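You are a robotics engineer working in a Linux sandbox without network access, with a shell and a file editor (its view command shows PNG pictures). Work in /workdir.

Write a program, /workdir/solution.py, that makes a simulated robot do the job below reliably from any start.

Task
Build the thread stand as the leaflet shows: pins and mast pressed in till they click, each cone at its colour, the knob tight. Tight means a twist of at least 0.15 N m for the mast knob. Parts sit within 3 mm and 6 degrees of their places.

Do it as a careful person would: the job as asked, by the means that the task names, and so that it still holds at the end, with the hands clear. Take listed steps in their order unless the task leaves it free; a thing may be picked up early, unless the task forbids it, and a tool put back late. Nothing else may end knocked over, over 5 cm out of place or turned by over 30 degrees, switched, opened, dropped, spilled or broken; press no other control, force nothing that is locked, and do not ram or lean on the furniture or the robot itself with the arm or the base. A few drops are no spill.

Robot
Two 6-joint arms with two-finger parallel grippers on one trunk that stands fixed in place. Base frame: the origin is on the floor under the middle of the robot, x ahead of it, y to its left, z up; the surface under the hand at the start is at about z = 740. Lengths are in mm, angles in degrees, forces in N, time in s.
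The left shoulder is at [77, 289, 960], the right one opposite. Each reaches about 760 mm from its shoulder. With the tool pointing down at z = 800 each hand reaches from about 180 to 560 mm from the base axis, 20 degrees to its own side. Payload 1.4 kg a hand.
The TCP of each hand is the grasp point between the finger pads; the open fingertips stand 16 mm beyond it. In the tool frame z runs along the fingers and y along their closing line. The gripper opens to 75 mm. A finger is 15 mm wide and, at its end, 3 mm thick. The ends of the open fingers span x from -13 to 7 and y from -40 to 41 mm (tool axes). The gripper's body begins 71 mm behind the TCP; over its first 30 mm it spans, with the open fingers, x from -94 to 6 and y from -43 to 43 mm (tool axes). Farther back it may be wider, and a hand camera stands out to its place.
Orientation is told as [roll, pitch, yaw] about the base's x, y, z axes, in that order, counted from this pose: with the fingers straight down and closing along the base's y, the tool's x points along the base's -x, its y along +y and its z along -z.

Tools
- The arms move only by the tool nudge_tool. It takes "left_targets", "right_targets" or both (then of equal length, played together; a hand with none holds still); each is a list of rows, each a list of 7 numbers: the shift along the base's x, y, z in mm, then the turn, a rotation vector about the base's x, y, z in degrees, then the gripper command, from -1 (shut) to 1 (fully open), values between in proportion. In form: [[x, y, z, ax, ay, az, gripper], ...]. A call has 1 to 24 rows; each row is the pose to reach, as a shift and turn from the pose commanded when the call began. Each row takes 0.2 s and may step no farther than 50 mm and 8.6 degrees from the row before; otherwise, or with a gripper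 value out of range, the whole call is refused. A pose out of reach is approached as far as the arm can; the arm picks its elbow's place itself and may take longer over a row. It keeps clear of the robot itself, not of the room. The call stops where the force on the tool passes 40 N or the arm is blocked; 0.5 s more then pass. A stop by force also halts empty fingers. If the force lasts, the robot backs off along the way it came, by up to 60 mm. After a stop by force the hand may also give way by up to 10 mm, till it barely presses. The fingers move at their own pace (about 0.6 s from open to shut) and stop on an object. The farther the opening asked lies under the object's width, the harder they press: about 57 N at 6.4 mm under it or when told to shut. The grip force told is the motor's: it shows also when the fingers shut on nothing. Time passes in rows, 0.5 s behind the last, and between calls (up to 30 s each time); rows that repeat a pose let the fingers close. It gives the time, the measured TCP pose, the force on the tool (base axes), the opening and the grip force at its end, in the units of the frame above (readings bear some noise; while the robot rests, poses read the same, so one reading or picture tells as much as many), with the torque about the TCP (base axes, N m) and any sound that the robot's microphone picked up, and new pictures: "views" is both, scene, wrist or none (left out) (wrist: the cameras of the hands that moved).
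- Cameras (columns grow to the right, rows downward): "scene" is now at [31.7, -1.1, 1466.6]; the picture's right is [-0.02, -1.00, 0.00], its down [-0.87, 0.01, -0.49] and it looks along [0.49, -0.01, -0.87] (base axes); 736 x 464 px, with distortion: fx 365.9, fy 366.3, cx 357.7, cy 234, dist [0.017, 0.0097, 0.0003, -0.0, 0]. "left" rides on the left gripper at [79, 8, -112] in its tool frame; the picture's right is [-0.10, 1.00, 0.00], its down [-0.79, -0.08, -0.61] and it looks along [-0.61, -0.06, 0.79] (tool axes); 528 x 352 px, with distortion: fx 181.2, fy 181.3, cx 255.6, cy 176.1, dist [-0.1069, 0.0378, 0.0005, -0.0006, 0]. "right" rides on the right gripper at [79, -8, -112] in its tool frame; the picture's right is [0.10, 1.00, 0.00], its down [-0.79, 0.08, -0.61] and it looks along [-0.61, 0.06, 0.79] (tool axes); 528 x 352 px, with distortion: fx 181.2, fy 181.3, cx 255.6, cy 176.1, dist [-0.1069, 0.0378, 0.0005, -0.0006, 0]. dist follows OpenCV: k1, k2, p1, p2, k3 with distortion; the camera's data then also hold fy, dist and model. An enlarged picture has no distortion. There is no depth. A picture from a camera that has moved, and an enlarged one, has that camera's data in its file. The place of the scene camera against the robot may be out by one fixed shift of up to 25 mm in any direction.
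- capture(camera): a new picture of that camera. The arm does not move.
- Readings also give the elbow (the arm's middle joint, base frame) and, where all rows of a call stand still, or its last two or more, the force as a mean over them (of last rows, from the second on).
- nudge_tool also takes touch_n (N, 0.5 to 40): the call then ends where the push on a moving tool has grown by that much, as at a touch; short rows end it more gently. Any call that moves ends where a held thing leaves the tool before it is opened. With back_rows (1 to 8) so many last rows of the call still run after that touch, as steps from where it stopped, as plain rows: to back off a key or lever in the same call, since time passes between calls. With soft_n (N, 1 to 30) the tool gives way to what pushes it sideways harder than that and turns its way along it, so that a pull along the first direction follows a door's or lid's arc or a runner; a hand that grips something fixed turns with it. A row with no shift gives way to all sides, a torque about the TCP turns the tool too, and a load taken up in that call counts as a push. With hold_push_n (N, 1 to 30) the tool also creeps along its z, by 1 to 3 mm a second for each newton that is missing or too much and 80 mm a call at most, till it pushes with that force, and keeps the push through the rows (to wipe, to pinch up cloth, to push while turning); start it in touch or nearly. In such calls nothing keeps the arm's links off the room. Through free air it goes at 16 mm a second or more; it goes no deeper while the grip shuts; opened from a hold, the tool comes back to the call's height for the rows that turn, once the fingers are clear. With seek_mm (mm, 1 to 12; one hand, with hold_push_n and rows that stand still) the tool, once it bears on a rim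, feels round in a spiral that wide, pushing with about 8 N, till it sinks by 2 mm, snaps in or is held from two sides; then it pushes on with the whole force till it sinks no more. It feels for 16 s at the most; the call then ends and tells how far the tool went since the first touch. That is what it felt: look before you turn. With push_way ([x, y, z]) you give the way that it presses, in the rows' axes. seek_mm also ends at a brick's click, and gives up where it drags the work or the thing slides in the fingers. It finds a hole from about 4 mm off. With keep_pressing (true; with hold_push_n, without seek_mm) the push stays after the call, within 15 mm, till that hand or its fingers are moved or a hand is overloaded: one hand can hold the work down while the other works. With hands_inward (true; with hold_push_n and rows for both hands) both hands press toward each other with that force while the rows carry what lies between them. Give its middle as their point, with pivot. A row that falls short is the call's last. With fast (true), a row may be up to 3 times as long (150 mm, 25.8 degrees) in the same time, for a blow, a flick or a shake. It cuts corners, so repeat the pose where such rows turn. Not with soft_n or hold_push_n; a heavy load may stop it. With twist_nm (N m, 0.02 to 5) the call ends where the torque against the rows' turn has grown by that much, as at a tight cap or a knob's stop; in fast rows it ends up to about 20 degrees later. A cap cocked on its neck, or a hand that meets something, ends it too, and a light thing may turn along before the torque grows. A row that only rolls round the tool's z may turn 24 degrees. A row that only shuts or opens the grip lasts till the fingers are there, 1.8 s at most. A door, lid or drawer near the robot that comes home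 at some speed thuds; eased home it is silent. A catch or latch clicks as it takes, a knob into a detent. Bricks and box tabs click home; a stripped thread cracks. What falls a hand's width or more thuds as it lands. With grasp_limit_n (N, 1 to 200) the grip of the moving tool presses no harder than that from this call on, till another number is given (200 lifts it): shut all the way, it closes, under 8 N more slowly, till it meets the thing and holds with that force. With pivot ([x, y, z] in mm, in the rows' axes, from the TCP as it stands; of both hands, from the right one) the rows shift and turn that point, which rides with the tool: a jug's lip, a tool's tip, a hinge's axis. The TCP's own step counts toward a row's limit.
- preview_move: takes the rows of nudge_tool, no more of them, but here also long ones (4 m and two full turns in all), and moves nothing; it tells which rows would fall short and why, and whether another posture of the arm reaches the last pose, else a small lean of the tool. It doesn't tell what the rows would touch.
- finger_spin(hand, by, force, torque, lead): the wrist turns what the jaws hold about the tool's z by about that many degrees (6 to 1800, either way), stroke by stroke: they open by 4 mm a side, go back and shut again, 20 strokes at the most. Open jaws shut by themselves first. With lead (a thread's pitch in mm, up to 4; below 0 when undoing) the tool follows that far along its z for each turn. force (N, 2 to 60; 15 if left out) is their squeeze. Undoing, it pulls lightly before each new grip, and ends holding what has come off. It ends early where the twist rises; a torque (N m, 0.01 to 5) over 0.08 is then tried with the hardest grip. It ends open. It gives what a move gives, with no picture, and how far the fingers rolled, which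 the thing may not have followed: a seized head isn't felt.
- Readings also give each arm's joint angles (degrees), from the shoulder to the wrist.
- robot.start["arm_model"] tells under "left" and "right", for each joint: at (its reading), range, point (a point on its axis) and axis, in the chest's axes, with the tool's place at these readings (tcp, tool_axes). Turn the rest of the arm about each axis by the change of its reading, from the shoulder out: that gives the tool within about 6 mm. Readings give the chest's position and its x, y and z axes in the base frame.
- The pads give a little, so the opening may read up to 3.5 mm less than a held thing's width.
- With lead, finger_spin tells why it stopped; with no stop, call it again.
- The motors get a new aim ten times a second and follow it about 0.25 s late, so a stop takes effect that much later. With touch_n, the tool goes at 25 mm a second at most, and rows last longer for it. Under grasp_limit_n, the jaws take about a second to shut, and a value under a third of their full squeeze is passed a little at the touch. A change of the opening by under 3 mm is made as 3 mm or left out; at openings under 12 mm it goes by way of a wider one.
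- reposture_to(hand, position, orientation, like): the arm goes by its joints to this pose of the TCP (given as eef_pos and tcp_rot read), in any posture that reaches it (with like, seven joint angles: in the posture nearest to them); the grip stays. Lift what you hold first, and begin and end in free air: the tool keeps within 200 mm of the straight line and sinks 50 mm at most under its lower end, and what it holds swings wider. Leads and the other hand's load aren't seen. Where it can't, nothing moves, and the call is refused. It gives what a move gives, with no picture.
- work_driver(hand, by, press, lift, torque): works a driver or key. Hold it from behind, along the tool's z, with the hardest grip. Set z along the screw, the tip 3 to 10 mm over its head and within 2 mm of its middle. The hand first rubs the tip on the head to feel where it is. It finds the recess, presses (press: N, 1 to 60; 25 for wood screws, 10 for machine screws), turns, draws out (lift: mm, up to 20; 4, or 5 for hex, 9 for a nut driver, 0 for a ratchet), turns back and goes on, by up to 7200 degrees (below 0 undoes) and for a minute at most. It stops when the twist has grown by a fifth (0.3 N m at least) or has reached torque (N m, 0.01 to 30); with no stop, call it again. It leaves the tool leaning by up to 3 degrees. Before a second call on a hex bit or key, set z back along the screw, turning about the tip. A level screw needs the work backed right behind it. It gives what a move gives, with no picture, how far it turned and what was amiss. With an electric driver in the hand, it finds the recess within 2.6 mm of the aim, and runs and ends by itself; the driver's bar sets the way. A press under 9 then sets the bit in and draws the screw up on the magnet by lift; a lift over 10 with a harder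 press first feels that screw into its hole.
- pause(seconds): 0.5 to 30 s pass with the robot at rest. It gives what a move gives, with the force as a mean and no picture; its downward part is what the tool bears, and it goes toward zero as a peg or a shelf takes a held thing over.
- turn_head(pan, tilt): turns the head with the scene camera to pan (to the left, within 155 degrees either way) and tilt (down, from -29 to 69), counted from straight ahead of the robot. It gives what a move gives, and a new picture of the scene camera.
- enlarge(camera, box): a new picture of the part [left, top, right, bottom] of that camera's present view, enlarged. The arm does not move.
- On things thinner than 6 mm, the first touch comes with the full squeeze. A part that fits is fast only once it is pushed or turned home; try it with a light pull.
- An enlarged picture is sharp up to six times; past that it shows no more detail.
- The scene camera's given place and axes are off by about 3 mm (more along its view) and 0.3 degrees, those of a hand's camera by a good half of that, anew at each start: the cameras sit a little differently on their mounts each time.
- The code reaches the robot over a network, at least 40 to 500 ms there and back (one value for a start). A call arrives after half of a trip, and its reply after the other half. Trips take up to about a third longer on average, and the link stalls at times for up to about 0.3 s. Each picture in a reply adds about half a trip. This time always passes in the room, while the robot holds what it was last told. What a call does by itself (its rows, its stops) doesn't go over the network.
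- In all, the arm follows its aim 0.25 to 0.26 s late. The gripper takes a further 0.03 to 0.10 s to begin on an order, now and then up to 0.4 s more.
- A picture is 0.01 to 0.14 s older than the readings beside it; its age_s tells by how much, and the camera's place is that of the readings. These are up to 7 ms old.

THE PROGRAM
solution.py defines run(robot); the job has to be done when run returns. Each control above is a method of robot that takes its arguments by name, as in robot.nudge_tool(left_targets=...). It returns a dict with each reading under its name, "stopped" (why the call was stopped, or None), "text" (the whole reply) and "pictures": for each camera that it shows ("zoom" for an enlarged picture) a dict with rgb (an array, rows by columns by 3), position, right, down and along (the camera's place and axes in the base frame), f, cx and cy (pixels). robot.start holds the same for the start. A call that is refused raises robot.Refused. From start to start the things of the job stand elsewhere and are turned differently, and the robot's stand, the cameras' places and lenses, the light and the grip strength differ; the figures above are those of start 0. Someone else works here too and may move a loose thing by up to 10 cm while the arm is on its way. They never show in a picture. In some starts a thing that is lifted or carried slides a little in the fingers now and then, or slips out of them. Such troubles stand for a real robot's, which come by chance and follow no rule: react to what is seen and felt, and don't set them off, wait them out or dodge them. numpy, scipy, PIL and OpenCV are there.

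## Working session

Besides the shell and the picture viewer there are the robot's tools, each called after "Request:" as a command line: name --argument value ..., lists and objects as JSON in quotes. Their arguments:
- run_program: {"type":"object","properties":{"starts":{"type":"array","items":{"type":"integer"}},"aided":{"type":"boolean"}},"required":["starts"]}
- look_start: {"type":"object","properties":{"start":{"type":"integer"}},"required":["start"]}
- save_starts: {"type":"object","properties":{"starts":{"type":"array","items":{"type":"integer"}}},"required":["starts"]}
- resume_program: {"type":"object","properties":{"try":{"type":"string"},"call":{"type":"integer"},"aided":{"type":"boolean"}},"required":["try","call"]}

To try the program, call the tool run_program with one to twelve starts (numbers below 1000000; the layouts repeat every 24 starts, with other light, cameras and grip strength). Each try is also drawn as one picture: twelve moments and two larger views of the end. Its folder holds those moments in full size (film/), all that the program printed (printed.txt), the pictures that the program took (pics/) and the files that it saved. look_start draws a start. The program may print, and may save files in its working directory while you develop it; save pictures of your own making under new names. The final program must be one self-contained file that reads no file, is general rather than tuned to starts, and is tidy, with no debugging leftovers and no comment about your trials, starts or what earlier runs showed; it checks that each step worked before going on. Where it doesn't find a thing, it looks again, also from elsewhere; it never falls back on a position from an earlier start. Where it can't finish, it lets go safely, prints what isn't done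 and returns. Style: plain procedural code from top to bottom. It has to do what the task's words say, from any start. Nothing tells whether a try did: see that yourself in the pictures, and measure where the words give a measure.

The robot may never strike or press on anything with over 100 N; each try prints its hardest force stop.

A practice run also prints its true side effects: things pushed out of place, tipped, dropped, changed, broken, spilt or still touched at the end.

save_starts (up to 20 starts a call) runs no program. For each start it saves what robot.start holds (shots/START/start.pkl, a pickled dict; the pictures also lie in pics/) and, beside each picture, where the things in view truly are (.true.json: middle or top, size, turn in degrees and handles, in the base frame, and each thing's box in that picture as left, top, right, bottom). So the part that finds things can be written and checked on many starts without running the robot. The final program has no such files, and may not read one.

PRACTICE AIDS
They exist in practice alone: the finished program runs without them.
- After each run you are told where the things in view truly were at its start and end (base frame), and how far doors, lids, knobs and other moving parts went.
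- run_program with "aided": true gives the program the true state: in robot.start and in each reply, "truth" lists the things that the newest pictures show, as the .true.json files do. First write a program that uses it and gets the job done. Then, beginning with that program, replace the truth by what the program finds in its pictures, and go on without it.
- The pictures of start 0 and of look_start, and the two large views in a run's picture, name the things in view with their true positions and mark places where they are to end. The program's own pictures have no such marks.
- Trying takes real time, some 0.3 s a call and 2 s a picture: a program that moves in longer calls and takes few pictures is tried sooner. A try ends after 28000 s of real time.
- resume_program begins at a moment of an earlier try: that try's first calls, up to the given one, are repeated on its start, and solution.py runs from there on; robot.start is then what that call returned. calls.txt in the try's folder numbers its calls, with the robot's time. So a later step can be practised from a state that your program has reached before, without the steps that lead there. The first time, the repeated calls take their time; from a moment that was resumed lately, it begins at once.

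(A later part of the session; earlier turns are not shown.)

```bash
cd /workdir/dev; cat src/85_survey.py src/90_job.py src/05_dev.py x4.py x5.py mock.py off.py
```

```text
# ---------------------------------------------------------------- keeping track of the parts

SURE = .68


def find(view, thing, first=False):
    """Searches a view for a thing; steel parts are likelier to stand than to lie."""
    kind = thing['kind']
    lift = PEDESTAL if kind in ('disc', 'bar') and not thing.get('handled') else 0.
    score = search(view, thing, (STANDING,), lift) if kind in STEEL else 0.
    if score < SURE and not (first and kind in STEEL):
        standing = thing['pose']
        lying = search(view, thing, RESTS[kind][kind in STEEL:], lift)
        thing['pose'], score = (thing['pose'], lying) if lying >= score else (standing, score)
    note('found', thing, view, score)  #DEV
    return score


def inspect(thing):
    """Checks a thing's pose in a close-up of the head camera, and makes it exact."""
    view = close_up('scene', hull_of(thing), 40)
    steady = thing['kind'] in STEEL and is_upright(thing)
    spread = (1, 1, 1, 1, 1, 1) if steady else resting_spread(thing, 2.)
    pose, share = fit_thing(thing, [view], spread, 3.5)
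    fitted = dict(thing, pose=pose)
    before, thing['pose'] = thing['pose'], pose
    score = (evidence(view, thing) or 0) + .4 * (share - .8) - .4 * (1 - ends_agree(view, fitted))
    note('say', 'inspect', tint_of(thing), score, share, difference(pose, before))  #DEV
    note('view', 'inspect', view, [thing])  #DEV
    if score < SURE:
        again = find(view, thing)
        if again < score + .1:
            thing['pose'] = pose
        score = max(score, again)
    thing.update(view=view, score=score, seen=None)
    if score < .5:
        thing['pose'] = None


def survey(kind):
    """Brings the poses of all loose things up to date, and those of one kind of part exactly."""
    for hand in HANDS:
        park(hand)
    view = close_up('scene', [on_base(x, y, -20)[0] for x in (-300, 230) for y in (-480, 480)], 0)
    balance(view)
    loose = [thing for thing in S['fixed'] + S['parts'] if thing['kind'] in RESTS and not thing.get('done')]
    for thing in loose:
        if thing['kind'] == kind and thing['pose'] is not None and thing['view'] is None:
            inspect(thing)
        if thing['pose'] is not None and thing['seen'] and (evidence(view, thing) or 0) < .7 * thing['seen'] - .05:
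            note('say', 'lost', tint_of(thing), thing['seen'], evidence(view, thing))  #DEV
            thing['pose'] = None
    for thing in loose:
        if thing['pose'] is None:
            score = find(enlarged('scene') if thing['kind'] == 'leaflet' else view, thing, thing['kind'] != kind)
            thing.update(score=score, view=None)
            if thing['kind'] == kind and thing['pose'] is not None:
                inspect(thing)
    for thing in loose:
        thing['seen'] = thing['pose'] and evidence(view, thing)
    note('view', 'survey', view, loose)  #DEV


def hunt(thing):
    """Looks for a thing with the hand cameras, first where the head camera saw something like it."""
    spots = [on_base(x, y, MAT - DECK)[0] for y in (-390, -130, 130, 390) for x in (-180, 60)]
    spots = spots[::-1] if thing['kind'] in ('cone', 'disc') else spots
    for spot in ([] if thing['pose'] is None else [middle_of(thing)]) + spots:
        hand = min(HANDS, key=lambda side: length(spot - shoulder(side)))
        poses = []
        for tilt in range(-30, 21, 5):
            axes = leaning(heading(spot - shoulder(hand)), tilt)
            eye, sight = axes @ S[hand]['mount'][0], (axes @ S[hand]['mount'][1])[:, 2]
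            poses.append((spot + sight * (975 + eye[2] - spot[2]) / sight[2] - eye, axes))
        travel(hand, within_reach(hand, max(poses, key=lambda pose: reach_margin(hand, pose))))
        locate(hand)
        view = close_up(hand, spot, 150)
        if find(view, thing) > .55:
            view = close_up(hand, hull_of(thing), 40)
            thing.update(score=find(view, thing), view=view, seen=None)
            note('view', 'hunt', view, [thing])  #DEV
            if thing['score'] > .6:
                thing['score'] = 1.
                return
        park(hand) if spot is spots[3] else None
    thing['pose'] = None


# ---------------------------------------------------------------- the job

def is_at(thing, goal):
    if thing['pose'] is None or thing['score'] < .5 or not is_upright(thing):
        return False
    miss = thing['pose'][0] - goal[0]
    return length(miss[:2]) < 6 and abs(miss[2]) < 7 and (thing['kind'] not in STEEL or thing.get('clicked', False))


def recover(hand, step=None):
    """Leaves a hand empty and in free air, after something went wrong."""
    thing = S[hand]['holds']
    if thing is not None and opening(hand) > thing['width'] - 6:
        thing['pose'] = held_pose(hand)
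        release(hand)
    else:
        S[hand]['holds'] = None
        set_opening(hand, opening(hand) + 8, grasp_limit_n=200)
        move(hand, within_reach(hand, raised(tool(hand), 50)), shift=16.)


def choose(parts, goals):
    """The cheapest next move; goals that are listed first are preferred."""
    best, limit = None, np.inf
    for rank, (colour, goal) in enumerate(goals):
        for thing in sorted(parts, key=lambda part: not is_upright(part)):
            if thing.get('colour') == colour and (colour or rank == 0 or best is None):
                step = plan(thing, goal, limit - 1.5 * rank)
                if step is not None:
                    best, limit = step, step['cost'] + 1.5 * rank
    return best


def assemble(kind, goals):
    """Brings parts of a kind to their goals, each of which is a colour (or None) and a pose."""
    goals = list(goals)
    for _ in range(5 * len(goals) + 5):
        survey(kind)
        parts = [part for part in S['parts'] if part['kind'] == kind and not part.get('done')]
        for thing, (colour, goal) in itertools.product(parts, goals):
            if thing.get('colour') == colour and is_at(thing, goal):
                thing['done'] = True
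                goals = [entry for entry in goals if entry[1] is not goal]
                note('say', 'DONE', tint_of(thing), thing['pose'][0] - goal[0])  #DEV
        if not goals:
            return
        parts = [part for part in parts if not part.get('done')]
        step = choose([part for part in parts if part['pose'] is not None and part['score'] > SURE], goals)
        if step is None:
            hunt(min(parts, key=lambda part: part['score'] > SURE))
            continue
        thing = step['thing']
        note('plan', step)  #DEV
        try:
            take(step)
            put(step)
            thing['clicked'] = step['last']
        except Trouble as trouble:
            note('say', 'TROUBLE', trouble)  #DEV
            recover(step['hand'], step)
        thing.update(view=None, seen=None, handled=True)
    raise Trouble(f'a {kind} is not in its place')


def begin(robot):
    S.clear()
    S.update(robot=robot, reading=robot.start, fixed=[], parts=[], grey={}, heard='')
    S['robot'] = Spy(robot)  #DEV
    start_arms()
    S['fixed'].append(dict(kind='plate', pose=((shoulder('left') + shoulder('right')) / 2 - [58, 0, 217], EYE3)))
    for hand in HANDS:
        place, axes = tool(hand)
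        move(hand, (np.r_[place[0] - 20, place[1], 1005], axes))
        park(hand)
    find_base()
    S['fixed'] += [dict(kind=kind) for kind in FIXTURES]
    S['parts'] = [dict(kind='cone', colour=colour) for colour in COLOURS]
    S['parts'] += [dict(kind=kind) for kind in ['knob', 'bar'] + ['disc'] * 4 + ['mast'] + ['pin'] * 4 + ['holder'] * 4]
    for thing in S['fixed'][-3:] + S['parts']:
        thing.update(pose=None, view=None, seen=None, score=0.)
    survey(None)
    for hand in HANDS:
        calibrate(hand)
import pickle, time
import numpy as np, cv2
np.set_printoptions(precision=1, suppress=True, linewidth=220)
LOGF = []
def log(*a):
    if not LOGF: LOGF.append(open('log.txt', 'w'))
    t = S.get('reading', {}).get('time', 0)
    print(f'[{S.get("calls",0)} {t:.0f}s]', *[round(float(x), 2) if isinstance(x, (float, np.floating)) else x for x in a], file=LOGF[0], flush=True)
def dump(name, view, *edge_sets):
    im = np.ascontiguousarray(view['rgb'][:, :, ::-1])
    for k, e in enumerate(edge_sets):
        if len(e):
            for p in project(view, e[:, :3]): cv2.circle(im, tuple(np.round(np.clip(p,-999,9999)).astype(int)), 1 if k else 0, [(255, 0, 255), (0, 255, 0), (0, 0, 255)][k % 3], -1)
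    cv2.imwrite(f'{S.get("calls",0):04d}_{name}.jpg', im, [1, 88])
def drawn(thing, view, pose=None):
    t = thing if pose is None else dict(thing, pose=pose)
    e = placed(outline(t, view['pose'][0], 3), t['pose']); return e[visible(view, e, [thing])]
def pack(v):
    if v is None: return None
    if 'jpg' not in v: v['jpg'] = cv2.imencode('.jpg', v['rgb'], [1, 96])[1]
    return {k: x for k, x in v.items() if k not in ('image', 'hsv', 'even', 'rgb')}
def unpack(v):
    if v is None: return None
    v = dict(v); v['rgb'] = cv2.imdecode(v['jpg'], 1); v['image'] = cv2.GaussianBlur(v['rgb'].astype(np.float32) / 255, (0, 0), .6); return v
def keep(name, view, **more):
    ix = lambda t: next((i for i, p in enumerate(S['parts']) if p is t), None)
    light = lambda t: {k: (pack(x) if k == 'view' else x) for k, x in t.items()}
    st = {k: S[k] for k in S if k not in ('robot', 'truth')}
    st['fixed'] = [light(t) for t in S['fixed']]; st['parts'] = [light(t) for t in S['parts']]; st['head'] = pack(S['head'])
    st['reading'] = {k: x for k, x in S['reading'].items() if k not in ('pictures', 'arm_model')}
    for h in HANDS: st[h] = dict(S[h], holds=ix(S[h]['holds']), lens=pack(S[h]['lens']))
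    if 'thing' in more: more['thing'] = ix(more['thing'])
    pickle.dump(dict(S=st, view=pack(view), **more), open(f'{S.get("calls",0):04d}_{name}.pkl', 'wb'))
def restore(data, robot=None):
    d = pickle.load(open(data, 'rb')) if isinstance(data, str) else pickle.loads(data); S.clear(); S.update(d['S']); S['head'] = unpack(S['head'])
    for t in S['fixed'] + S['parts']: t['view'] = unpack(t.get('view'))
    for h in HANDS: S[h]['lens'] = unpack(S[h]['lens']); S[h]['holds'] = None if S[h]['holds'] is None else S['parts'][S[h]['holds']]
    if robot is not None: S['robot'] = Spy(robot)
    return unpack(d['view']), (S['parts'][d['thing']] if d.get('thing') is not None else None)
def note(what, *a):
    if what in ('settle', 'travel', 'say'): log(what, *a)
    if what == 'locate':
        hand, view, edges, x, share, count = a
        log('locate', hand, x, share, count, '' if view['located'] else 'FAILED')
        if not view['located']: dump('nolocate', view, edges)
    if what == 'take':
        hand, thing, view, pose, share, sure = a
        log('take', tint_of(thing), difference(pose, thing['pose']), share, sure); dump('take', view, drawn(thing, view), drawn(thing, view, pose)); keep('take', view, thing=thing)
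    if what == 'held':
        hand, thing, view, pose, share = a; t = inverse(tool(hand))
        log('held', tint_of(thing), difference(compose(t, pose), compose(t, thing['pose'])), share, 'w', opening(hand)); dump('held', view, drawn(thing, view), drawn(thing, view, pose)); keep('held', view, thing=thing)
    if what == 'state': state(*a)
    if what == 'look':
        hand, thing = a; p = held_pose(hand); v = close_up(hand, hull_of(dict(thing, pose=p)), 20); dump('put', v, drawn(thing, v, p))
    if what == 'press':
        hand, force, goal, give = a; r = S['reading']; q = read_angles(hand)
        state(hand, f'press {force}', goal)
        _, J = jacobian(lambda x: difference(forward(hand, x), forward(hand, q)), q)
        tau = np.degrees(J[:3].T @ r[hand + '_force']) / 1000 + J[3:].T @ r[hand + '_ft_torque']
        log('   lead', joints(hand, S[hand]['command'])[0] - q, 'tau', tau, 'off', q - joints_for(hand, goal)[0])
    if what == 'plan':
        m = a[0]; h = m['hand']
        one = lambda t: f"tilt {np.degrees(np.arccos(-t[1][2,2])):.0f} margin {reach_margin(h,t):.0f} J {joints_for(h,t)[0].round()}"
        log('==== PLAN', tint_of(m['thing']), h, m['cost'], 'from', (m['thing']['pose'][0] - S['base'][0]).round(), 'up' if is_upright(m['thing']) else 'LYING', 'to', (m['place'][0] - S['base'][0]).round(), 'last' if m['last'] else 'VIA', 'grip', compose(inverse(m['thing']['pose']), m['take'])[0], one(m['take']), '>', one(m['give']), f'cpu {time.process_time():.0f}')
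    if what == 'found':
        thing, view, score = a; log('found', tint_of(thing), score, *([(thing['pose'][0] - S['base'][0]).round(), thing['pose'][1][:, 2]] if thing['pose'] else []))
    if what == 'view':
        name, view, things = a; dump(name, view, *[np.vstack([drawn(t, view) for t in things if t['pose'] is not None] + [np.zeros((0, 12))])]); keep(name, view)
class Spy:
    def __init__(s, robot): s.r = robot; s.start = robot.start; s.Refused = robot.Refused
    def __getattr__(s, name):
        def call(**kw):
            S['calls'] = S.get('calls', 0) + 1
            r = getattr(s.r, name)(**kw)
            if name == 'nudge_tool':
                with open('trace.pkl', 'ab') as f: pickle.dump((S['calls'], kw, {k: x for k, x in r.items() if k not in ('pictures', 'text', 'truth')}, {h: (S[h]['command'], S[h]['shoulder']) for h in HANDS}), f)
            if 'truth' in r: S['truth'] = r['truth']
            known = ('time', 'left_', 'right_', 'chest', 'head', 'left joints', 'right joints')
            extra = [l for l in r['text'].split('\n') if not l.startswith(known)]
            if name != 'enlarge' and (extra or r['stopped']): log('  SAYS', name, r['stopped'], '|', ' | '.join(l for l in extra if not r['stopped'] or r['stopped'] not in l))
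            return r
        return call
def state(hand, tag='', goal=None):
    r = S['reading']; t = tool(hand)
    log(tag, hand, 'at', t[0], 'miss' if goal else '', difference(t, goal) if goal else '', 'F', r[hand + '_force'], 'T', r[hand + '_ft_torque'], 'w', r[hand + '_gripper_width'], 'g', r[hand + '_grip_force'])
def run(robot):
    begin(robot); log('errors', S['left']['errors'], S['right']['errors'])
    y = 52.
    assemble('pin', [(None, on_base(0, y, -12))])
    assemble('disc', [(None, on_base(0, y, 0))])
    assemble('holder', [(None, on_base(0, y, 4.8))])
    assemble('cone', [('yellow', on_base(0, y, 4.8))])
    assemble('mast', [(None, on_base(0, 0, -12))])
    assemble('bar', [(None, on_base(0, 0, 148.3))])
def run(robot):
    restore('/workdir/runs/014_start13/0246_survey.pkl', robot)
    for h in HANDS: anchor(h)
    survey('knob'); knob = [t for t in S['parts'] if t['kind'] == 'knob'][0]
    goal = on_base(0, 0, 156.3)
    step = plan(knob, goal); note('plan', step); h = step['hand']
    take(step)
    target = compose(compose(step['give'], inverse(step['take'])), step['from'])
    def aim(height, yaw=0.): return compose((target[0] + height * UP, about_z(yaw) @ target[1]), inverse(knob['in_hand']))
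    yaws = np.arange(-180, 181, 4.); ok = reach_margin(h, stacked([aim(12, y) for y in yaws])) > 10
    log('yaws', yaws[ok].min(), yaws[ok].max(), ok.sum() * 4); hi, lo = min(yaws[ok].max(), 70), max(yaws[ok].min(), -70)
    travel(h, within_reach(h, aim(30, hi))); locate(h); measure_held(h)
    move(h, aim(13, hi), shift=10, rest=2); locate(h); measure_held(h); settle(h, aim(12, hi), .6, knob['in_hand'][0])
    top = goal[0] + 8 * UP; mast = [t for t in S['parts'] if t['kind'] == 'mast'][0]
    def look(name):
        v = close_up(h, top, 25); dump(name, v, drawn(mast, v)); v = close_up('scene', top, 25); dump(name + 'S', v, drawn(mast, v))
    look('over')
    log('left', lower(h, aim(0, hi), 5.)); state(h, 'down', aim(0, hi)); look('down')
    z = tool(h)[0][2] - aim(0, hi)[0][2]
    for k in range(8):
        st = move(h, *[aim(z - (5 if k == 0 else 1.5), y) for y in np.arange(hi - 6, lo - 1, -6.)], twist_nm=.3); state(h, f'stroke {k}', aim(0, lo))
        yaw = lo if not st else float(min(yaws, key=lambda y: length(difference(tool(h), aim(0, y))[3:])))
        if k % 2 == 0: look('turned')
        set_opening(h, 36); state(h, 'open', aim(0, yaw))
        move(h, *[aim(z, y) for y in np.arange(yaw + 6, hi + 1, 6.)], aim(z, hi)); settle(h, aim(z, hi), 1.)
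        v = close_up(h, top, 25); knob['pose'] = (target[0] + z * UP, target[1]); S[h]['holds'] = None
        p, sh = fit_thing(knob, [v], (1, 1, 3, 1, 1, 1), 3.); log('knob', p[0] - goal[0], p[1][:, 2], sh); dump('free', v, drawn(knob, v, p)); S[h]['holds'] = knob
        if k < 7: set_opening(h, 0, grasp_limit_n=20); state(h, 'shut', aim(0, hi))
    S[h]['holds'] = None; move(h, raised(tool(h), 30)); park(h); keep('end', None); v = close_up('scene', top, 25); dump('endS', v)
"""perfect-kinematics mock: exercises planning and motion code without pictures"""
import p1, off
from p1 import *
G=off.__dict__
class Mock:
    Refused=Exception
    def __init__(s): s.cmd={h:reading(h) for h in HANDS}; s.r=dict(S['reading']); s.rows=0; s.calls=0; s.low=99
    def nudge_tool(s,views=None,**kw):
        h='left' if 'left_targets' in kw else 'right'; rows=np.array(kw[h+'_targets']); assert 1<=len(rows)<=24
        prev=s.cmd[h]
        for row in rows:
            p=displaced(s.cmd[h],row[:6]); d=difference(p,prev); assert length(d[:3])<=50 and length(d[3:])<=8.6,d; prev=p
            m=reach_margin(h,p)
            if m<-5 and m<s.low: s.low=m; print('    out of reach',h,p[0],m,joints_for(h,p))
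        s.cmd[h]=p; R=p[1]@DOWN; s.rows+=len(rows); s.calls+=1
        s.r[h+'_eef_pos']=p[0]; s.r[h+'_tcp_rot']=np.degrees([np.arctan2(R[2,1],R[2,2]),-np.arcsin(R[2,0]),np.arctan2(R[1,0],R[0,0])])
        w=37.5*(rows[-1][6]+1); s.r[h+'_gripper_width']=w if w>0 else S['w']-1
        s.r.update(stopped=None,text='heard: snap'); return dict(s.r)
def nt(what,*a):
    if what=='travel' and (a[3]<0 or V): print('    travel',*a)
    if what=='say' and a[0]=='TROUBLE': print('   ',*a)
    if what=='plan': S['w']=a[0]['width']; print('  ',tint_of(a[0]['thing']),desc(a[0]),end='\n' if V else '')
def sv(kind):
    for h in HANDS: park(h)
def hunt_(t): raise Trouble('hunt '+t['kind'])
G.update(note=nt,locate=lambda h:dict(located=True),balance=lambda v:S['grey'].update(left=1,right=1),close_up=lambda *a:None,fit_thing=lambda t,*a:(t['pose'],1),evidence=lambda *a:1,survey=sv,hunt=hunt_,JOINT_PLAY=np.zeros(6))
V='v' in sys.argv
if __name__=='__main__':
  for n in [int(a) for a in sys.argv[1:] if a!='v']:
    world(n); S.update(grey={},heard=''); S['robot']=m=Mock(); print('==',n); t0=time.time()
    for t in S['parts']: t.update(score=1,view=None)
    for h in HANDS: park(h); calibrate(h)
    try:
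        assemble('pin',[(None,on_base(0,y,-12)) for y in PIN_HOLES])
        assemble('disc',[(None,on_base(0,y,0)) for y in PIN_HOLES[::-1]])
        assemble('holder',[(None,on_base(0,y,4.8)) for y in PIN_HOLES])
        assemble('cone',[(c,on_base(0,y,4.8)) for c,y in zip(S['labels'],PIN_HOLES)][::-1])
        assemble('mast',[(None,on_base(0,0,-12))]); assemble('bar',[(None,on_base(0,0,148.3))])
    except Trouble as e: print('TROUBLE',e)
    print('\n  rows',m.rows,'calls',m.calls,'cpu',round(time.time()-t0))
"""offline harness: from off import *"""
import sys,glob,pickle,os
sys.path.insert(0,'/workdir/dev')
from mont import mont
for f in ['/workdir/dev/src/10_head.py','/workdir/dev/src/05_dev.py']+sorted(glob.glob('/workdir/dev/src/[2-9]*.py')):
    exec(compile(open(f).read(),f,'exec'))
def log(*a): print(*a)
class Fake:
    def __init__(s,start): s.start=start
def load_start(n):
    st=pickle.load(open(f'/workdir/shots/{n%24}/start.pkl','rb'))
    S.clear(); S.update(robot=Fake(st),reading=st,fixed=[],parts=[],head_error=np.zeros(6)); start_arms(); return st
def survey(n):
    load_start(n); d=pickle.load(open(f'/workdir/runs/006_start{n}/survey.pkl','rb'))
    b=[t for t in d['truth'] if t['name']=='thread guide bar'][0]['centre']; S['true_base']=(np.array([b[0]+170,b[1]-10,769.]),EYE3)
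    S['head']=d['scene']; vs=[view_of(p,'scene') for p in d['tiles']+d['close']]
    whole=view_of(d['scene'],'scene')
    S['base']=spot_base(whole); fit_base([whole],(10,10,3,15,.1,.1),(7,5,4,3,2,2))
    for v in vs: v['pose']=displaced(camera_pose(v),S['head_error'])
    S['labels']=('yellow','green','red','blue')
    sh=fit_base(vs[:8],(5,5,1,8,.25,.25),(8,6,4,3,2,1.5),S['labels'])
    for v in vs+[whole]: v['pose']=displaced(camera_pose(v),S['head_error'])
    S['marks']=placed(base_edges(S['labels']),S['base'])
    S['fixed']=[dict(kind='mat',pose=on_base(-70,0,TABLE-DECK)),dict(kind='cleats',pose=on_base(-9.5,0,MAT-DECK)),dict(kind='base',pose=on_base(-9.5,0,MAT-DECK))]
    return d,vs,whole
def from_truth(p): return compose(compose(S['base'],inverse(S['true_base'])),(np.array(p,float),EYE3))
def draw(view,*sets,box=None,k=1):
    im=np.ascontiguousarray(view['rgb'][:,:,::-1]); o=np.zeros(2)
    if box is not None:
        px=project(view,box); o=np.maximum(px.min(0)-12,0).astype(int); e=(px.max(0)+12).astype(int); im=im[o[1]:e[1],o[0]:e[0]]
        k=min(520/im.shape[0],600/im.shape[1])
    im=cv2.resize(im,None,fx=k,fy=k,interpolation=cv2.INTER_CUBIC)
    for i,e in enumerate(sets):
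        for p in project(view,e[:,:3]): cv2.circle(im,tuple(np.round(np.clip((p-o+.5)*k-.5,-999,9999)).astype(int)),1,[(255,0,255),(0,255,0),(0,0,255)][i%3],-1)
    return im
def revive(v):
    v=dict(v); v['image']=cv2.GaussianBlur(v['rgb'].astype(np.float32)/255,(0,0),.6); return v
def over(n):
    load_start(n); d=pickle.load(open(f'/workdir/runs/011_start{n}/over.pkl','rb')); S.update(d['S']); S['grey']={}
    d['whole']=revive(d['whole']); d['over']=revive(d['over']); d['close']=[(t,revive(v)) for t,v in d['close']]; balance(d['over']); return d
```

```bash
cd /workdir; cat runs/014_start13/log.txt | cut -c1-230 | head -230
```

```text
[1 1s] travel left 0 0 5.0 9
[3 6s] travel right 0 0 5.0 9
[9 9s] found leaflet 1.08 [150. -15. -28.] [0.5 0.  0.9]
[9 9s] found rack 0.91 [  55. -280.  -18.] [-0.  0.  1.]
[9 9s] found block 0.91 [-190. -310.  -18.] [ 0. -0.  1.]
[9 9s] found yellow 0.95 [-14. 344. -18.] [-0.  0.  1.]
[9 9s] found green 0.87 [102. 360. -18.] [0. 0. 1.]
[9 9s] found red 0.85 [-24. 241. -18.] [0. 0. 1.]
[9 9s] found blue 0.85 [ 73. 218. -18.] [0. 0. 1.]
[9 9s] found knob 0.96 [-121. -230.  -18.] [-0.  0.  1.]
[9 9s] found bar 0.94 [-170.   11.  -10.] [-0.  0.  1.]
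[9 9s] found disc 1.0 [-194.  326.  -10.] [-0. -0.  1.]
[9 9s] found disc 1.0 [-109.  326.  -10.] [-0. -0.  1.]
[9 9s] found disc 0.99 [-194.  241.  -10.] [-0. -0.  1.]
[9 9s] found disc 1.03 [-109.  241.  -10.] [-0. -0.  1.]
[9 9s] found mast 0.82 [-190. -310.  -18.] [-0.  0.  1.]
[9 9s] found pin 0.99 [  55. -347.  -18.] [ 0. -0.  1.]
[9 9s] found pin 0.93 [  55. -257.  -18.] [-0. -0.  1.]
[9 9s] found pin 0.9 [  56. -213.  -18.] [-0.  0.  1.]
[9 9s] found pin 0.86 [  55. -301.  -18.] [0. 0. 1.]
[9 9s] found holder 1.07 [-106. -327.  -18.] [-0.  0.  1.]
[9 9s] found holder 1.05 [ -65. -228.  -18.] [-0.  0.  1.]
[9 9s] found holder 1.04 [ -53. -289.  -18.] [-0.  0.  1.]
[9 9s] found holder 1.01 [-142. -176.  -18.] [-0.  0.  1.]
[9 9s] travel left 0 0 5.0 16
[11 27s] locate left [-10.5  -1.3   2.1   0.4   0.8   0.4] 1.0 302 
[11 27s] travel left 0 0 5.0 5
[13 31s] locate left [-1.1  1.9 -1.6  0.1  0.  -0.3] 0.97 283 
[13 31s] travel left 0 0 5.0 6
[15 34s] locate left [ 1.1 -1.2  1.1 -0.1  0.1  0. ] 1.0 305 
[15 34s] travel left 0 0 5.0 18
[16 39s] travel right 0 0 5.0 18
[18 44s] locate right [-18.4   3.6   1.5   4.9  -1.8   2.8] 0.9 252 
[18 44s] travel right 0 0 5.0 5
[20 48s] locate right [-3.3 -2.4 -3.7 -0.2 -0.3  0. ] 0.93 280 
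[20 48s] travel right 0 0 5.0 7
[22 51s] locate right [-0.6 -3.7 -1.   0.  -0.6 -0.2] 0.96 285 
[22 51s] travel right 0 0 5.0 21
[23 57s] errors [ 0.1  0.4  0.   0.6 -0.5  0.4 -8.4 -0.8  2.3  0.2  1.2  0.1 -0.2 -0.1 -0.   0.3 -0.3  0.4 -0.  -0.   0. ] [ -0.2   0.6  -0.   -6.1  -1.8  -2.8 -33.   -9.3   7.8   2.    0.7  -2.1   0.2   0.1  -0.1   0.2  -0.8  -0.
[25 57s] say inspect pin 0.97 0.87 [-0.6 -1.3  0.3  0.2  0.3  0. ]
[26 57s] say inspect pin 0.96 0.87 [-0.5 -1.   0.  -0.   0.1  0. ]
[27 57s] say inspect pin 0.96 0.82 [-0.3 -0.2 -0.3 -0.3 -0.1 -0. ]
[28 57s] say inspect pin 0.94 0.87 [-0.7 -1.4  0.2  0.2  0.2 -0. ]
[28 57s] ==== PLAN pin right 7.34 from [  54. -348.  -18.] up to [  0.  52. -12.] last grip [-3.1 -0.8 60.1] tilt 37 margin 166 J [ -0.  31. 113.   6.  82. -10.] > tilt 38 margin 56 J [ 44.  54.  70.  26.  82. -10.] cpu 14
[28 57s] travel right 0 0 2.0 13
[30 65s] locate right [-1.8  0.6  0.9  0.2 -0.1  0.1] 0.89 106 
[31 65s] take pin [ 0.3  0.5 -0.1 -0.   0.4  0. ] 0.93 None
[32 68s] settle right 1 [0.9 1.1 2.1] [-0.3 -0.6  0.5] [-3.3 -0.8  1.3 -0.5 -1.3 -5.1]
[37 75s] settle right 4 [ 0.8 -0.   0.9] [ 0.2 -0.1 -0.5] [-0.3 -2.   1.8 -2.9 -1.2 -4.7]
[38 77s] shut right at [ 481.8 -293.9  810.8] miss [-0.6  1.3 -0.5  0.   0.3  0.7] F [-1.2, 0.6, 0.5] T [-0.01, 0.03, 0.0] w 6.9 g 59.6
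[40 80s] travel right 930 0 2.0 19
[42 85s] locate right [-0.2 -1.7 -2.1 -0.1 -0.3 -0.1] 0.96 157 
[43 85s] held pin [-3.  -2.   1.8  0.2 -2.9 -0.2] 0.88 w 6.9
[45 87s] locate right [ 0.8 -0.7 -0.4 -0.1 -0.1 -0.1] 0.94 149 
[46 87s] held pin [-0.   0.4  0.9 -0.3 -0.1  0.2] 0.92 w 6.9
[54 99s] settle right 8 [-1.1 -1.6 -2.2] [-0.3  0.2 -0.6] [ 0.5  1.5 -2.6  1.5 -0.8  0.6]
[55 99s]   SAYS nudge_tool stopped in row 4 (right hand): the force on the tool changed by as much as was asked; the commanded pose now lies on the row's line, as far along as the tool got | 
[56 100s]   SAYS nudge_tool stopped in row 3 (right hand): the force on the tool changed by as much as was asked; the commanded pose now lies on the row's line, as far along as the tool got | 
[57 104s] entered right at [429.  103.3 822.7] miss [ 2.1  1.1  5.6  0.6 -0.3 -0.2] F [1.7, 2.2, 2.9] T [-0.02, 0.03, -0.03] w 6.9 g 60.1
[58 104s]   SAYS nudge_tool None | heard: snap
[58 105s] press 6 right at [427.1 102.9 811.5] miss [ 0.2  0.7 -7.7 -0.   0.2  0. ] F [-4.0, -4.1, 25.7] T [-0.07, 0.06, -0.03] w 6.9 g 60.2
[58 105s]    lead [ 0.1  1.5  1.2  2.1  0.3 -0. ] tau [ -0.  -12.7  -6.2  -0.4  -0.3   0.1] off [-0.   1.  -0.1 -0.7 -0.2  0.1]
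[62 110s] travel right 0 0 2.0 21
[66 118s] say inspect pin 1.03 0.88 [-0.  -0.1 -0.2 -1.6 -0.7 -0. ]
[66 118s] say DONE pin [-0.  -0.1 -0.2]
[68 118s] say inspect disc 0.79 0.93 [-0.5 -0.6  0.  -0.   0.  -0. ]
[69 118s] say inspect disc 0.78 0.93 [-0.5 -0.5  0.   0.  -0.1 -0. ]
[70 118s] say inspect disc 0.81 0.91 [-0.4 -0.6  0.   0.1 -0.   0. ]
[71 118s] say inspect disc 0.83 0.93 [-0.6 -0.6  0.   0.1 -0.1  0. ]
[71 118s] ==== PLAN disc left 7.34 from [-109.  325.  -10.] up to [ 0. 52.  0.] last grip [-5.1 -1.4 12.4] tilt 15 margin 72 J [-17.  17. 138.   9.  90.  -2.] > tilt 15 margin 126 J [27. 40. 97. 27. 90. -3.] cpu 16
[71 118s] travel left 0 0 2.0 9
[73 126s] locate left [-0.2 -2.6  0.3 -0.   0.1 -0. ] 0.17 18 FAILED
[74 126s] take disc [-1.5  4.3 -0.7  0.6  0.4  0. ] 0.81 0.36
[75 129s] settle left 1 [-0.   0.8  1. ] [ 0.6  0.1 -0.1] [ 2.5 -0.8  2.2  0.6  2.1  7.8]
[78 133s] settle left 2 [ 0.3  0.7 -0.4] [-0.   0.6  0.1] [ 1.9 -0.4 -0.9  1.2  3.7  7.8]
[79 136s] shut left at [314.  381.4 771.5] miss [-0.6  0.2  0.8 -0.1 -0.7  0.1] F [0.6, 0.1, -0.6] T [-0.03, 0.04, -0.03] w 47.6 g 7.0
[81 138s] travel left 890 0 2.78 14
[83 142s] locate left [ 0.5 -1.2  1.3 -0.2 -0.   0. ] 0.98 246 
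[84 142s] held disc [ 0.6 -1.6 -0.2 -0.4 -0.5  0.1] 0.56 w 47.6
[86 145s] locate left [-0.   0.6 -0.1  0.  -0.   0.1] 1.0 231 
[87 145s] held disc [-0.  -0.4  0.9 -0.   0.1  0. ] 0.53 w 47.6
[89 149s] settle left 2 [-0.4 -0.4  1. ] [0.3 0.5 0.2] [ 3.2  2.6 -8.   2.4  3.9  8.2]
[90 153s] lowered left at [427.4 108.9 788. ] miss [ 0.5 -0.7  5.  -0.1 -0.  -0.1] F [-2.2, 1.0, 4.1] T [0.1, 0.01, -0.03] w 47.6 g 7.4
[93 158s] travel left 890 0 2.0 17
[96 163s] say inspect disc 0.82 0.97 [ 0.7 -0.2  0.   0.   0.  -0. ]
[96 163s] say DONE disc [ 0.7 -0.2  0. ]
[98 163s] say inspect holder 1.07 0.98 [-0.6 -0.4  0.  -0.1 -0.1 -0. ]
[99 163s] say inspect holder 1.02 0.97 [-0.6 -0.4  0.  -0.1 -0.1 -0. ]
[100 163s] say inspect holder 1.04 0.98 [-0.7 -0.3  0.  -0.1 -0.1 -0. ]
[101 163s] say inspect holder 1.01 0.97 [-0.5 -0.4  0.  -0.1 -0.1 -0. ]
[101 163s] ==== PLAN holder left 8.36 from [-142. -176.  -18.] up to [ 0. 52.  5.] last grip [-1.3  4.8 19.5] tilt 23 margin 101 J [ 60.  47.  88.  22.  85. -14.] > tilt 23 margin 154 J [ 26.  34. 106.  18.  83. -18.] cpu 18
[101 163s] travel left 850 0 2.0 23
[104 178s] locate left [ 1.9  1.5 -1.3  0.1  0.3  0. ] 0.71 65 
[105 178s] take holder [-1.   0.1  2.5 -0.4  0.2 -0. ] 0.89 0.24
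[106 180s] settle left 1 [ 0.2  1.7 -0.1] [-0.1 -0.2  0. ] [ 1.7  2.2 -6.   3.   3.6  7.8]
[108 184s] settle left 1 [ 0.1  0.9 -0.6] [ 0.6  0.2 -0.1] [ 1.7  4.  -2.3  1.4  3.5  7.6]
[109 186s] shut left at [ 286.1 -117.3  773. ] miss [ 0.3  0.4  0.  -0.4  0.1  0.1] F [-2.2, 1.4, 0.1] T [-0.03, -0.03, 0.03] w 24.4 g 16.0
[111 189s] travel left 890 0 2.0 14
[113 193s] locate left [ 1.   0.2  0.4  0.  -0.1  0. ] 1.0 230 
[114 193s] held holder [-0.5 -1.8 -0.5  0.2 -0.2 -0.1] 0.84 w 24.4
[116 195s] locate left [ 0.2 -0.5  0.4 -0.1  0.1 -0. ] 1.0 228 
[117 195s] held holder [ 0.1  0.   0.6  0.   0.1 -0. ] 0.82 w 24.4
[120 200s] settle left 3 [ 0.4 -0.6 -0. ] [0.4 0.  0. ] [ 2.5  2.4 -4.5  2.8  5.5  7.8]
[121 204s] lowered left at [427.  109.6 793. ] miss [-0.7 -0.8 -0.2 -0.1  0.1 -0.1] F [-0.9, 0.9, 6.2] T [-0.03, 0.08, -0.06] w 24.4 g 16.4
[124 210s] travel left 890 0 2.0 18
[127 214s] say inspect holder 0.78 0.95 [-0.7  0.4 -0.   0.  -0.2 -0. ]
[127 214s] say DONE holder [-0.7  0.4 -0. ]
[129 214s] say inspect yellow 0.88 0.71 [-0.6 -0.4 -0.   0.1 -0.1  0. ]
[130 214s] say inspect green 0.86 0.73 [-0.1 -0.3 -0.1  0.1 -0.3  0. ]
[131 214s] say inspect red 0.79 0.66 [-0.1 -0.4 -0.1  0.  -0.2  0. ]
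[132 214s] say inspect blue 0.83 0.71 [-0.1 -0.3 -0.   0.1 -0.2  0. ]
[132 214s] ==== PLAN yellow left 6.87 from [-14. 343. -18.] up to [ 0. 52.  5.] last grip [-3.  -0.8 50.9] tilt 23 margin 141 J [-15.  24. 120.  13.  90.  -1.] > tilt 23 margin 148 J [ 27.  30. 104.  23.  89.  -3.] cpu 19
[132 214s] travel left 890 0 2.0 10
[134 222s] locate left [ 0.3 -0.9  1.4 -0.3 -0.1 -0. ] 0.98 58 
[135 222s] take yellow [2.4 0.  0.6 0.2 0.  0. ] 0.73 None
[137 226s] settle left 2 [-1.   0.2  0.3] [ 0.  -0.1  0.4] [ 5.9  2.  -2.   2.3  6.1 10.2]
[144 237s] settle left 6 [-0.2 -0.5  0.6] [0.2 0.1 0.2] [ 4.3 -1.1  1.3  1.8  6.7 10.6]
[145 239s] shut left at [415.7 396.2 801.6] miss [ 0.1  0.9 -0.8  0.1 -0.1 -0.2] F [0.0, -0.5, -0.3] T [0.0, -0.03, 0.02] w 38.2 g 11.7
[147 242s] travel left 930 0 2.0 15
[149 246s] locate left [-0.5  0.2  0.1 -0.  -0.1  0. ] 1.0 229 
[150 246s] held yellow [ 1.2 -2.7 -0.1  0.7 -0.4 -0.3] 0.62 w 38.2
[152 248s] locate left [-0.6 -0.4 -0.1 -0.1 -0.  -0.1] 1.0 228 
[153 248s] held yellow [-0.1  0.6 -0.3 -0.3  0.4  0.1] 0.61 w 38.2
[159 257s] settle left 6 [ 0.6 -0.2  0.4] [-0.3 -0.3 -0.1] [ 2.9  0.6 -4.9  2.   7.   9.8]
[160 261s] lowered left at [430.1 107.3 824. ] miss [ 0.1 -0.2  0.1  0.2  0.1  0.2] F [-1.0, 0.4, 3.5] T [0.01, 0.07, -0.02] w 38.2 g 11.3
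[163 266s] travel left 0 0 5.0 15
[166 271s] say inspect yellow 0.84 0.64 [ 0.3  0.8 -0.  -0.1 -0.1  0. ]
[166 271s] say DONE yellow [ 0.3  0.8 -0. ]
[168 271s] say inspect mast 0.85 0.85 [-0.4 -0.4  0.1 -0.1  0.  -0. ]
[168 271s] ==== PLAN mast right 8.91 from [-191. -311.  -18.] up to [  0.   0. -12.] last grip [ -0.   -3.2 110.1] tilt 37 margin 64 J [ -3.  -3. 140.  52.  55. -92.] > tilt 38 margin 44 J [ 37.  50.  63.  48.  62. -44.] cpu 20
[168 271s] travel right 0 0 1.5 24
[171 281s] locate right [-0.7  0.2  0.2  0.  -0.1 -0. ] 0.95 276 
[172 281s] take mast [ 0.4  0.9 -0.2  0.5  0.5 -0.3] 0.82 0.86
[174 284s] settle right 2 [-1.2 -0.1 -0.4] [ 0.2  0.3 -0.1] [ 1.   1.7 -0.5 -0.4 -1.9  0.4]
[175 289s] settle right 0 [-0.4 -0.   1.6] [ 0.2  0.1 -0. ] [ 0.2  1.7 -0.5 -0.4 -1.9  0.4]
[176 290s] shut right at [ 239.2 -260.2  858.8] miss [-1.7  0.3 -2.1 -0.1  0.5  0. ] F [-1.7, -0.2, 0.7] T [-0.04, -0.03, 0.0] w 9.2 g 60.2
[178 293s] travel right 0 0 2.0 12
[180 297s] locate right [-1.8 -0.1 -0.1 -0.2 -0.  -0. ] 0.98 168 
[181 297s] held mast [-1.3 -1.7 -0.4  0.2 -0.7  0.2] 0.99 w 9.0
[183 300s] locate right [-0.1  0.1  0.3 -0.  -0.  -0. ] 0.98 176 
[184 300s] held mast [-0.5  0.1 -0.9  0.  -0.4  0. ] 1.0 w 9.0
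[190 308s] settle right 6 [-0.2  0.5  0.3] [-0.4  0.   0.3] [-0.3  1.9 -7.1  0.2 -1.9 -1.1]
[191 308s]   SAYS nudge_tool stopped in row 4 (right hand): the force on the tool changed by as much as was asked; the commanded pose now lies on the row's line, as far along as the tool got | 
[192 310s]   SAYS nudge_tool stopped in row 3 (right hand): the force on the tool changed by as much as was asked; the commanded pose now lies on the row's line, as far along as the tool got | 
[192 312s] entered right at [429.   52.7 874.7] miss [ 0.   1.  11.8  0.5  0.1 -0. ] F [0.0, 1.2, 3.2] T [-0.11, 0.03, -0.01] w 9.0 g 60.3
[193 312s]   SAYS nudge_tool stopped in row 3 (right hand): it sank and bears again, or is held from two sides; the commanded pose is now the measured one | the right tool went since the first touch: [-2.7, 3.0, -10.6]
[193 318s] sought right at [425.6  55.9 863.9] miss [-3.4  4.2  1.   0.3 -0.6 -0.1] F [0.3, -0.1, 4.2] T [-0.08, -0.01, -0.01] w 9.0 g 60.3
[194 320s] press 6 right at [427.7  54.  859.9] miss [-1.2  2.3 -4.9  0.5  0.9 -0.1] F [-2.2, -4.0, 19.7] T [-0.32, 0.0, 0.02] w 9.0 g 59.5
[194 320s]    lead [-0.1  1.5  0.7  1.   1.4 -0.8] tau [-0.7 -9.1 -4.4  0.4 -0.5  0.2] off [ 0.   0.8 -0.2 -0.4 -0.8  0.5]
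[195 320s]   SAYS nudge_tool None | heard: snap
[195 321s] press 12 right at [425.6  51.2 848.9] miss [ -3.4  -0.4 -16.    0.1   2.4  -0. ] F [-7.0, -9.5, 36.1] T [-0.21, -0.78, -0.15] w 9.2 g 60.1
[195 321s]    lead [ 0.3  2.3  1.9  1.2  2.9 -0.8] tau [ -1.3 -17.   -7.6   0.9  -0.8   0.2] off [-0.3  2.1 -0.2 -0.1 -1.6  0.4]
[199 327s] travel right 0 0 2.0 24
[203 334s] say inspect mast 0.79 0.93 [-0.4 -0.2  0.  -0.2  0.1  0. ]
[203 334s] say DONE mast [-0.4 -0.2  0. ]
[205 334s] say inspect bar 0.7 0.84 [-0.4 -0.3 -0.  -0.   0.1 -0. ]
[205 334s] ==== PLAN bar left 9.48 from [-170.   11.  -10.] up to [  0.   0. 148.] last grip [ 0.  34.2 10.1] tilt 15 margin 90 J [ 44.  21. 133.  15.  80. -45.] > tilt 15 margin 59 J [ 29.  34.  71.  67.  78. -60.] cpu 21
[205 334s] travel left 850 0 2.0 26
[208 344s] locate left [ 3.1 -1.8 -0.1  0.3 -0.   0. ] 1.0 158 
[209 344s] take bar [-0.3  0.1  0.2 -0.3  0.3 -0.1] 0.91 0.82
[212 348s] settle left 3 [0.2 0.5 0. ] [ 0.1 -0.1  0.8] [10.   0.2 -2.   1.5  8.2 15. ]
[213 348s]   SAYS nudge_tool stopped in row 6 (left hand): the force on the tool changed by as much as was asked; the commanded pose now lies on the row's line, as far along as the tool got | 
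[214 351s]   SAYS nudge_tool stopped in row 2 (left hand): the force on the tool changed by as much as was asked; the commanded pose now lies on the row's line, as far along as the tool got | 
[222 362s] settle left 8 [ 1.9 -2.  -1.1] [-1.2 -0.8 -0.1] [ -1.    9.   -0.  -15.    0.6   3. ]
[223 364s] shut left at [260.5  98.7 770.1] miss [ 0.2  0.7  1.   1.1  0.1 -0.1] F [-2.4, 3.1, 23.0] T [0.05, 0.04, -0.07] w 17.5 g 29.2
[225 367s] travel left 930 0 0.49 11
[227 370s] locate left [-0.7 -0.4  0.2  0.1  0.   0.2] 0.98 162 
[228 370s] held bar [-0.1 -1.8  0.3  0.2  0.3 -0.1] 0.98 w 17.2
[230 373s] locate left [-0.1 -0.4  0.2  0.   0.   0. ] 1.0 160 
[231 373s] held bar [-0.5 -0.8  0.2  0.1 -0.2 -0.1] 0.98 w 17.2
[238 382s] settle left 7 [ 0.6 -0.4  0.5] [0.3 0.3 0.1] [ 1.1 -0.6 -1.2 -4.5  1.8  4.3]
[239 384s] lowered left at [433.9  88.9 928.4] miss [ 0.7  0.  -0.2 -0.1 -0.1  0. ] F [0.2, 0.4, 5.1] T [-0.11, 0.07, -0.01] w 17.2 g 29.7
[242 389s] travel left 0 0 0.92 24
[246 396s] say inspect bar 1.01 0.98 [ 0.4 -0.   0.   0.   0.  -0.1]
[246 396s] say DONE bar [ 0.4 -0.   0. ]
```

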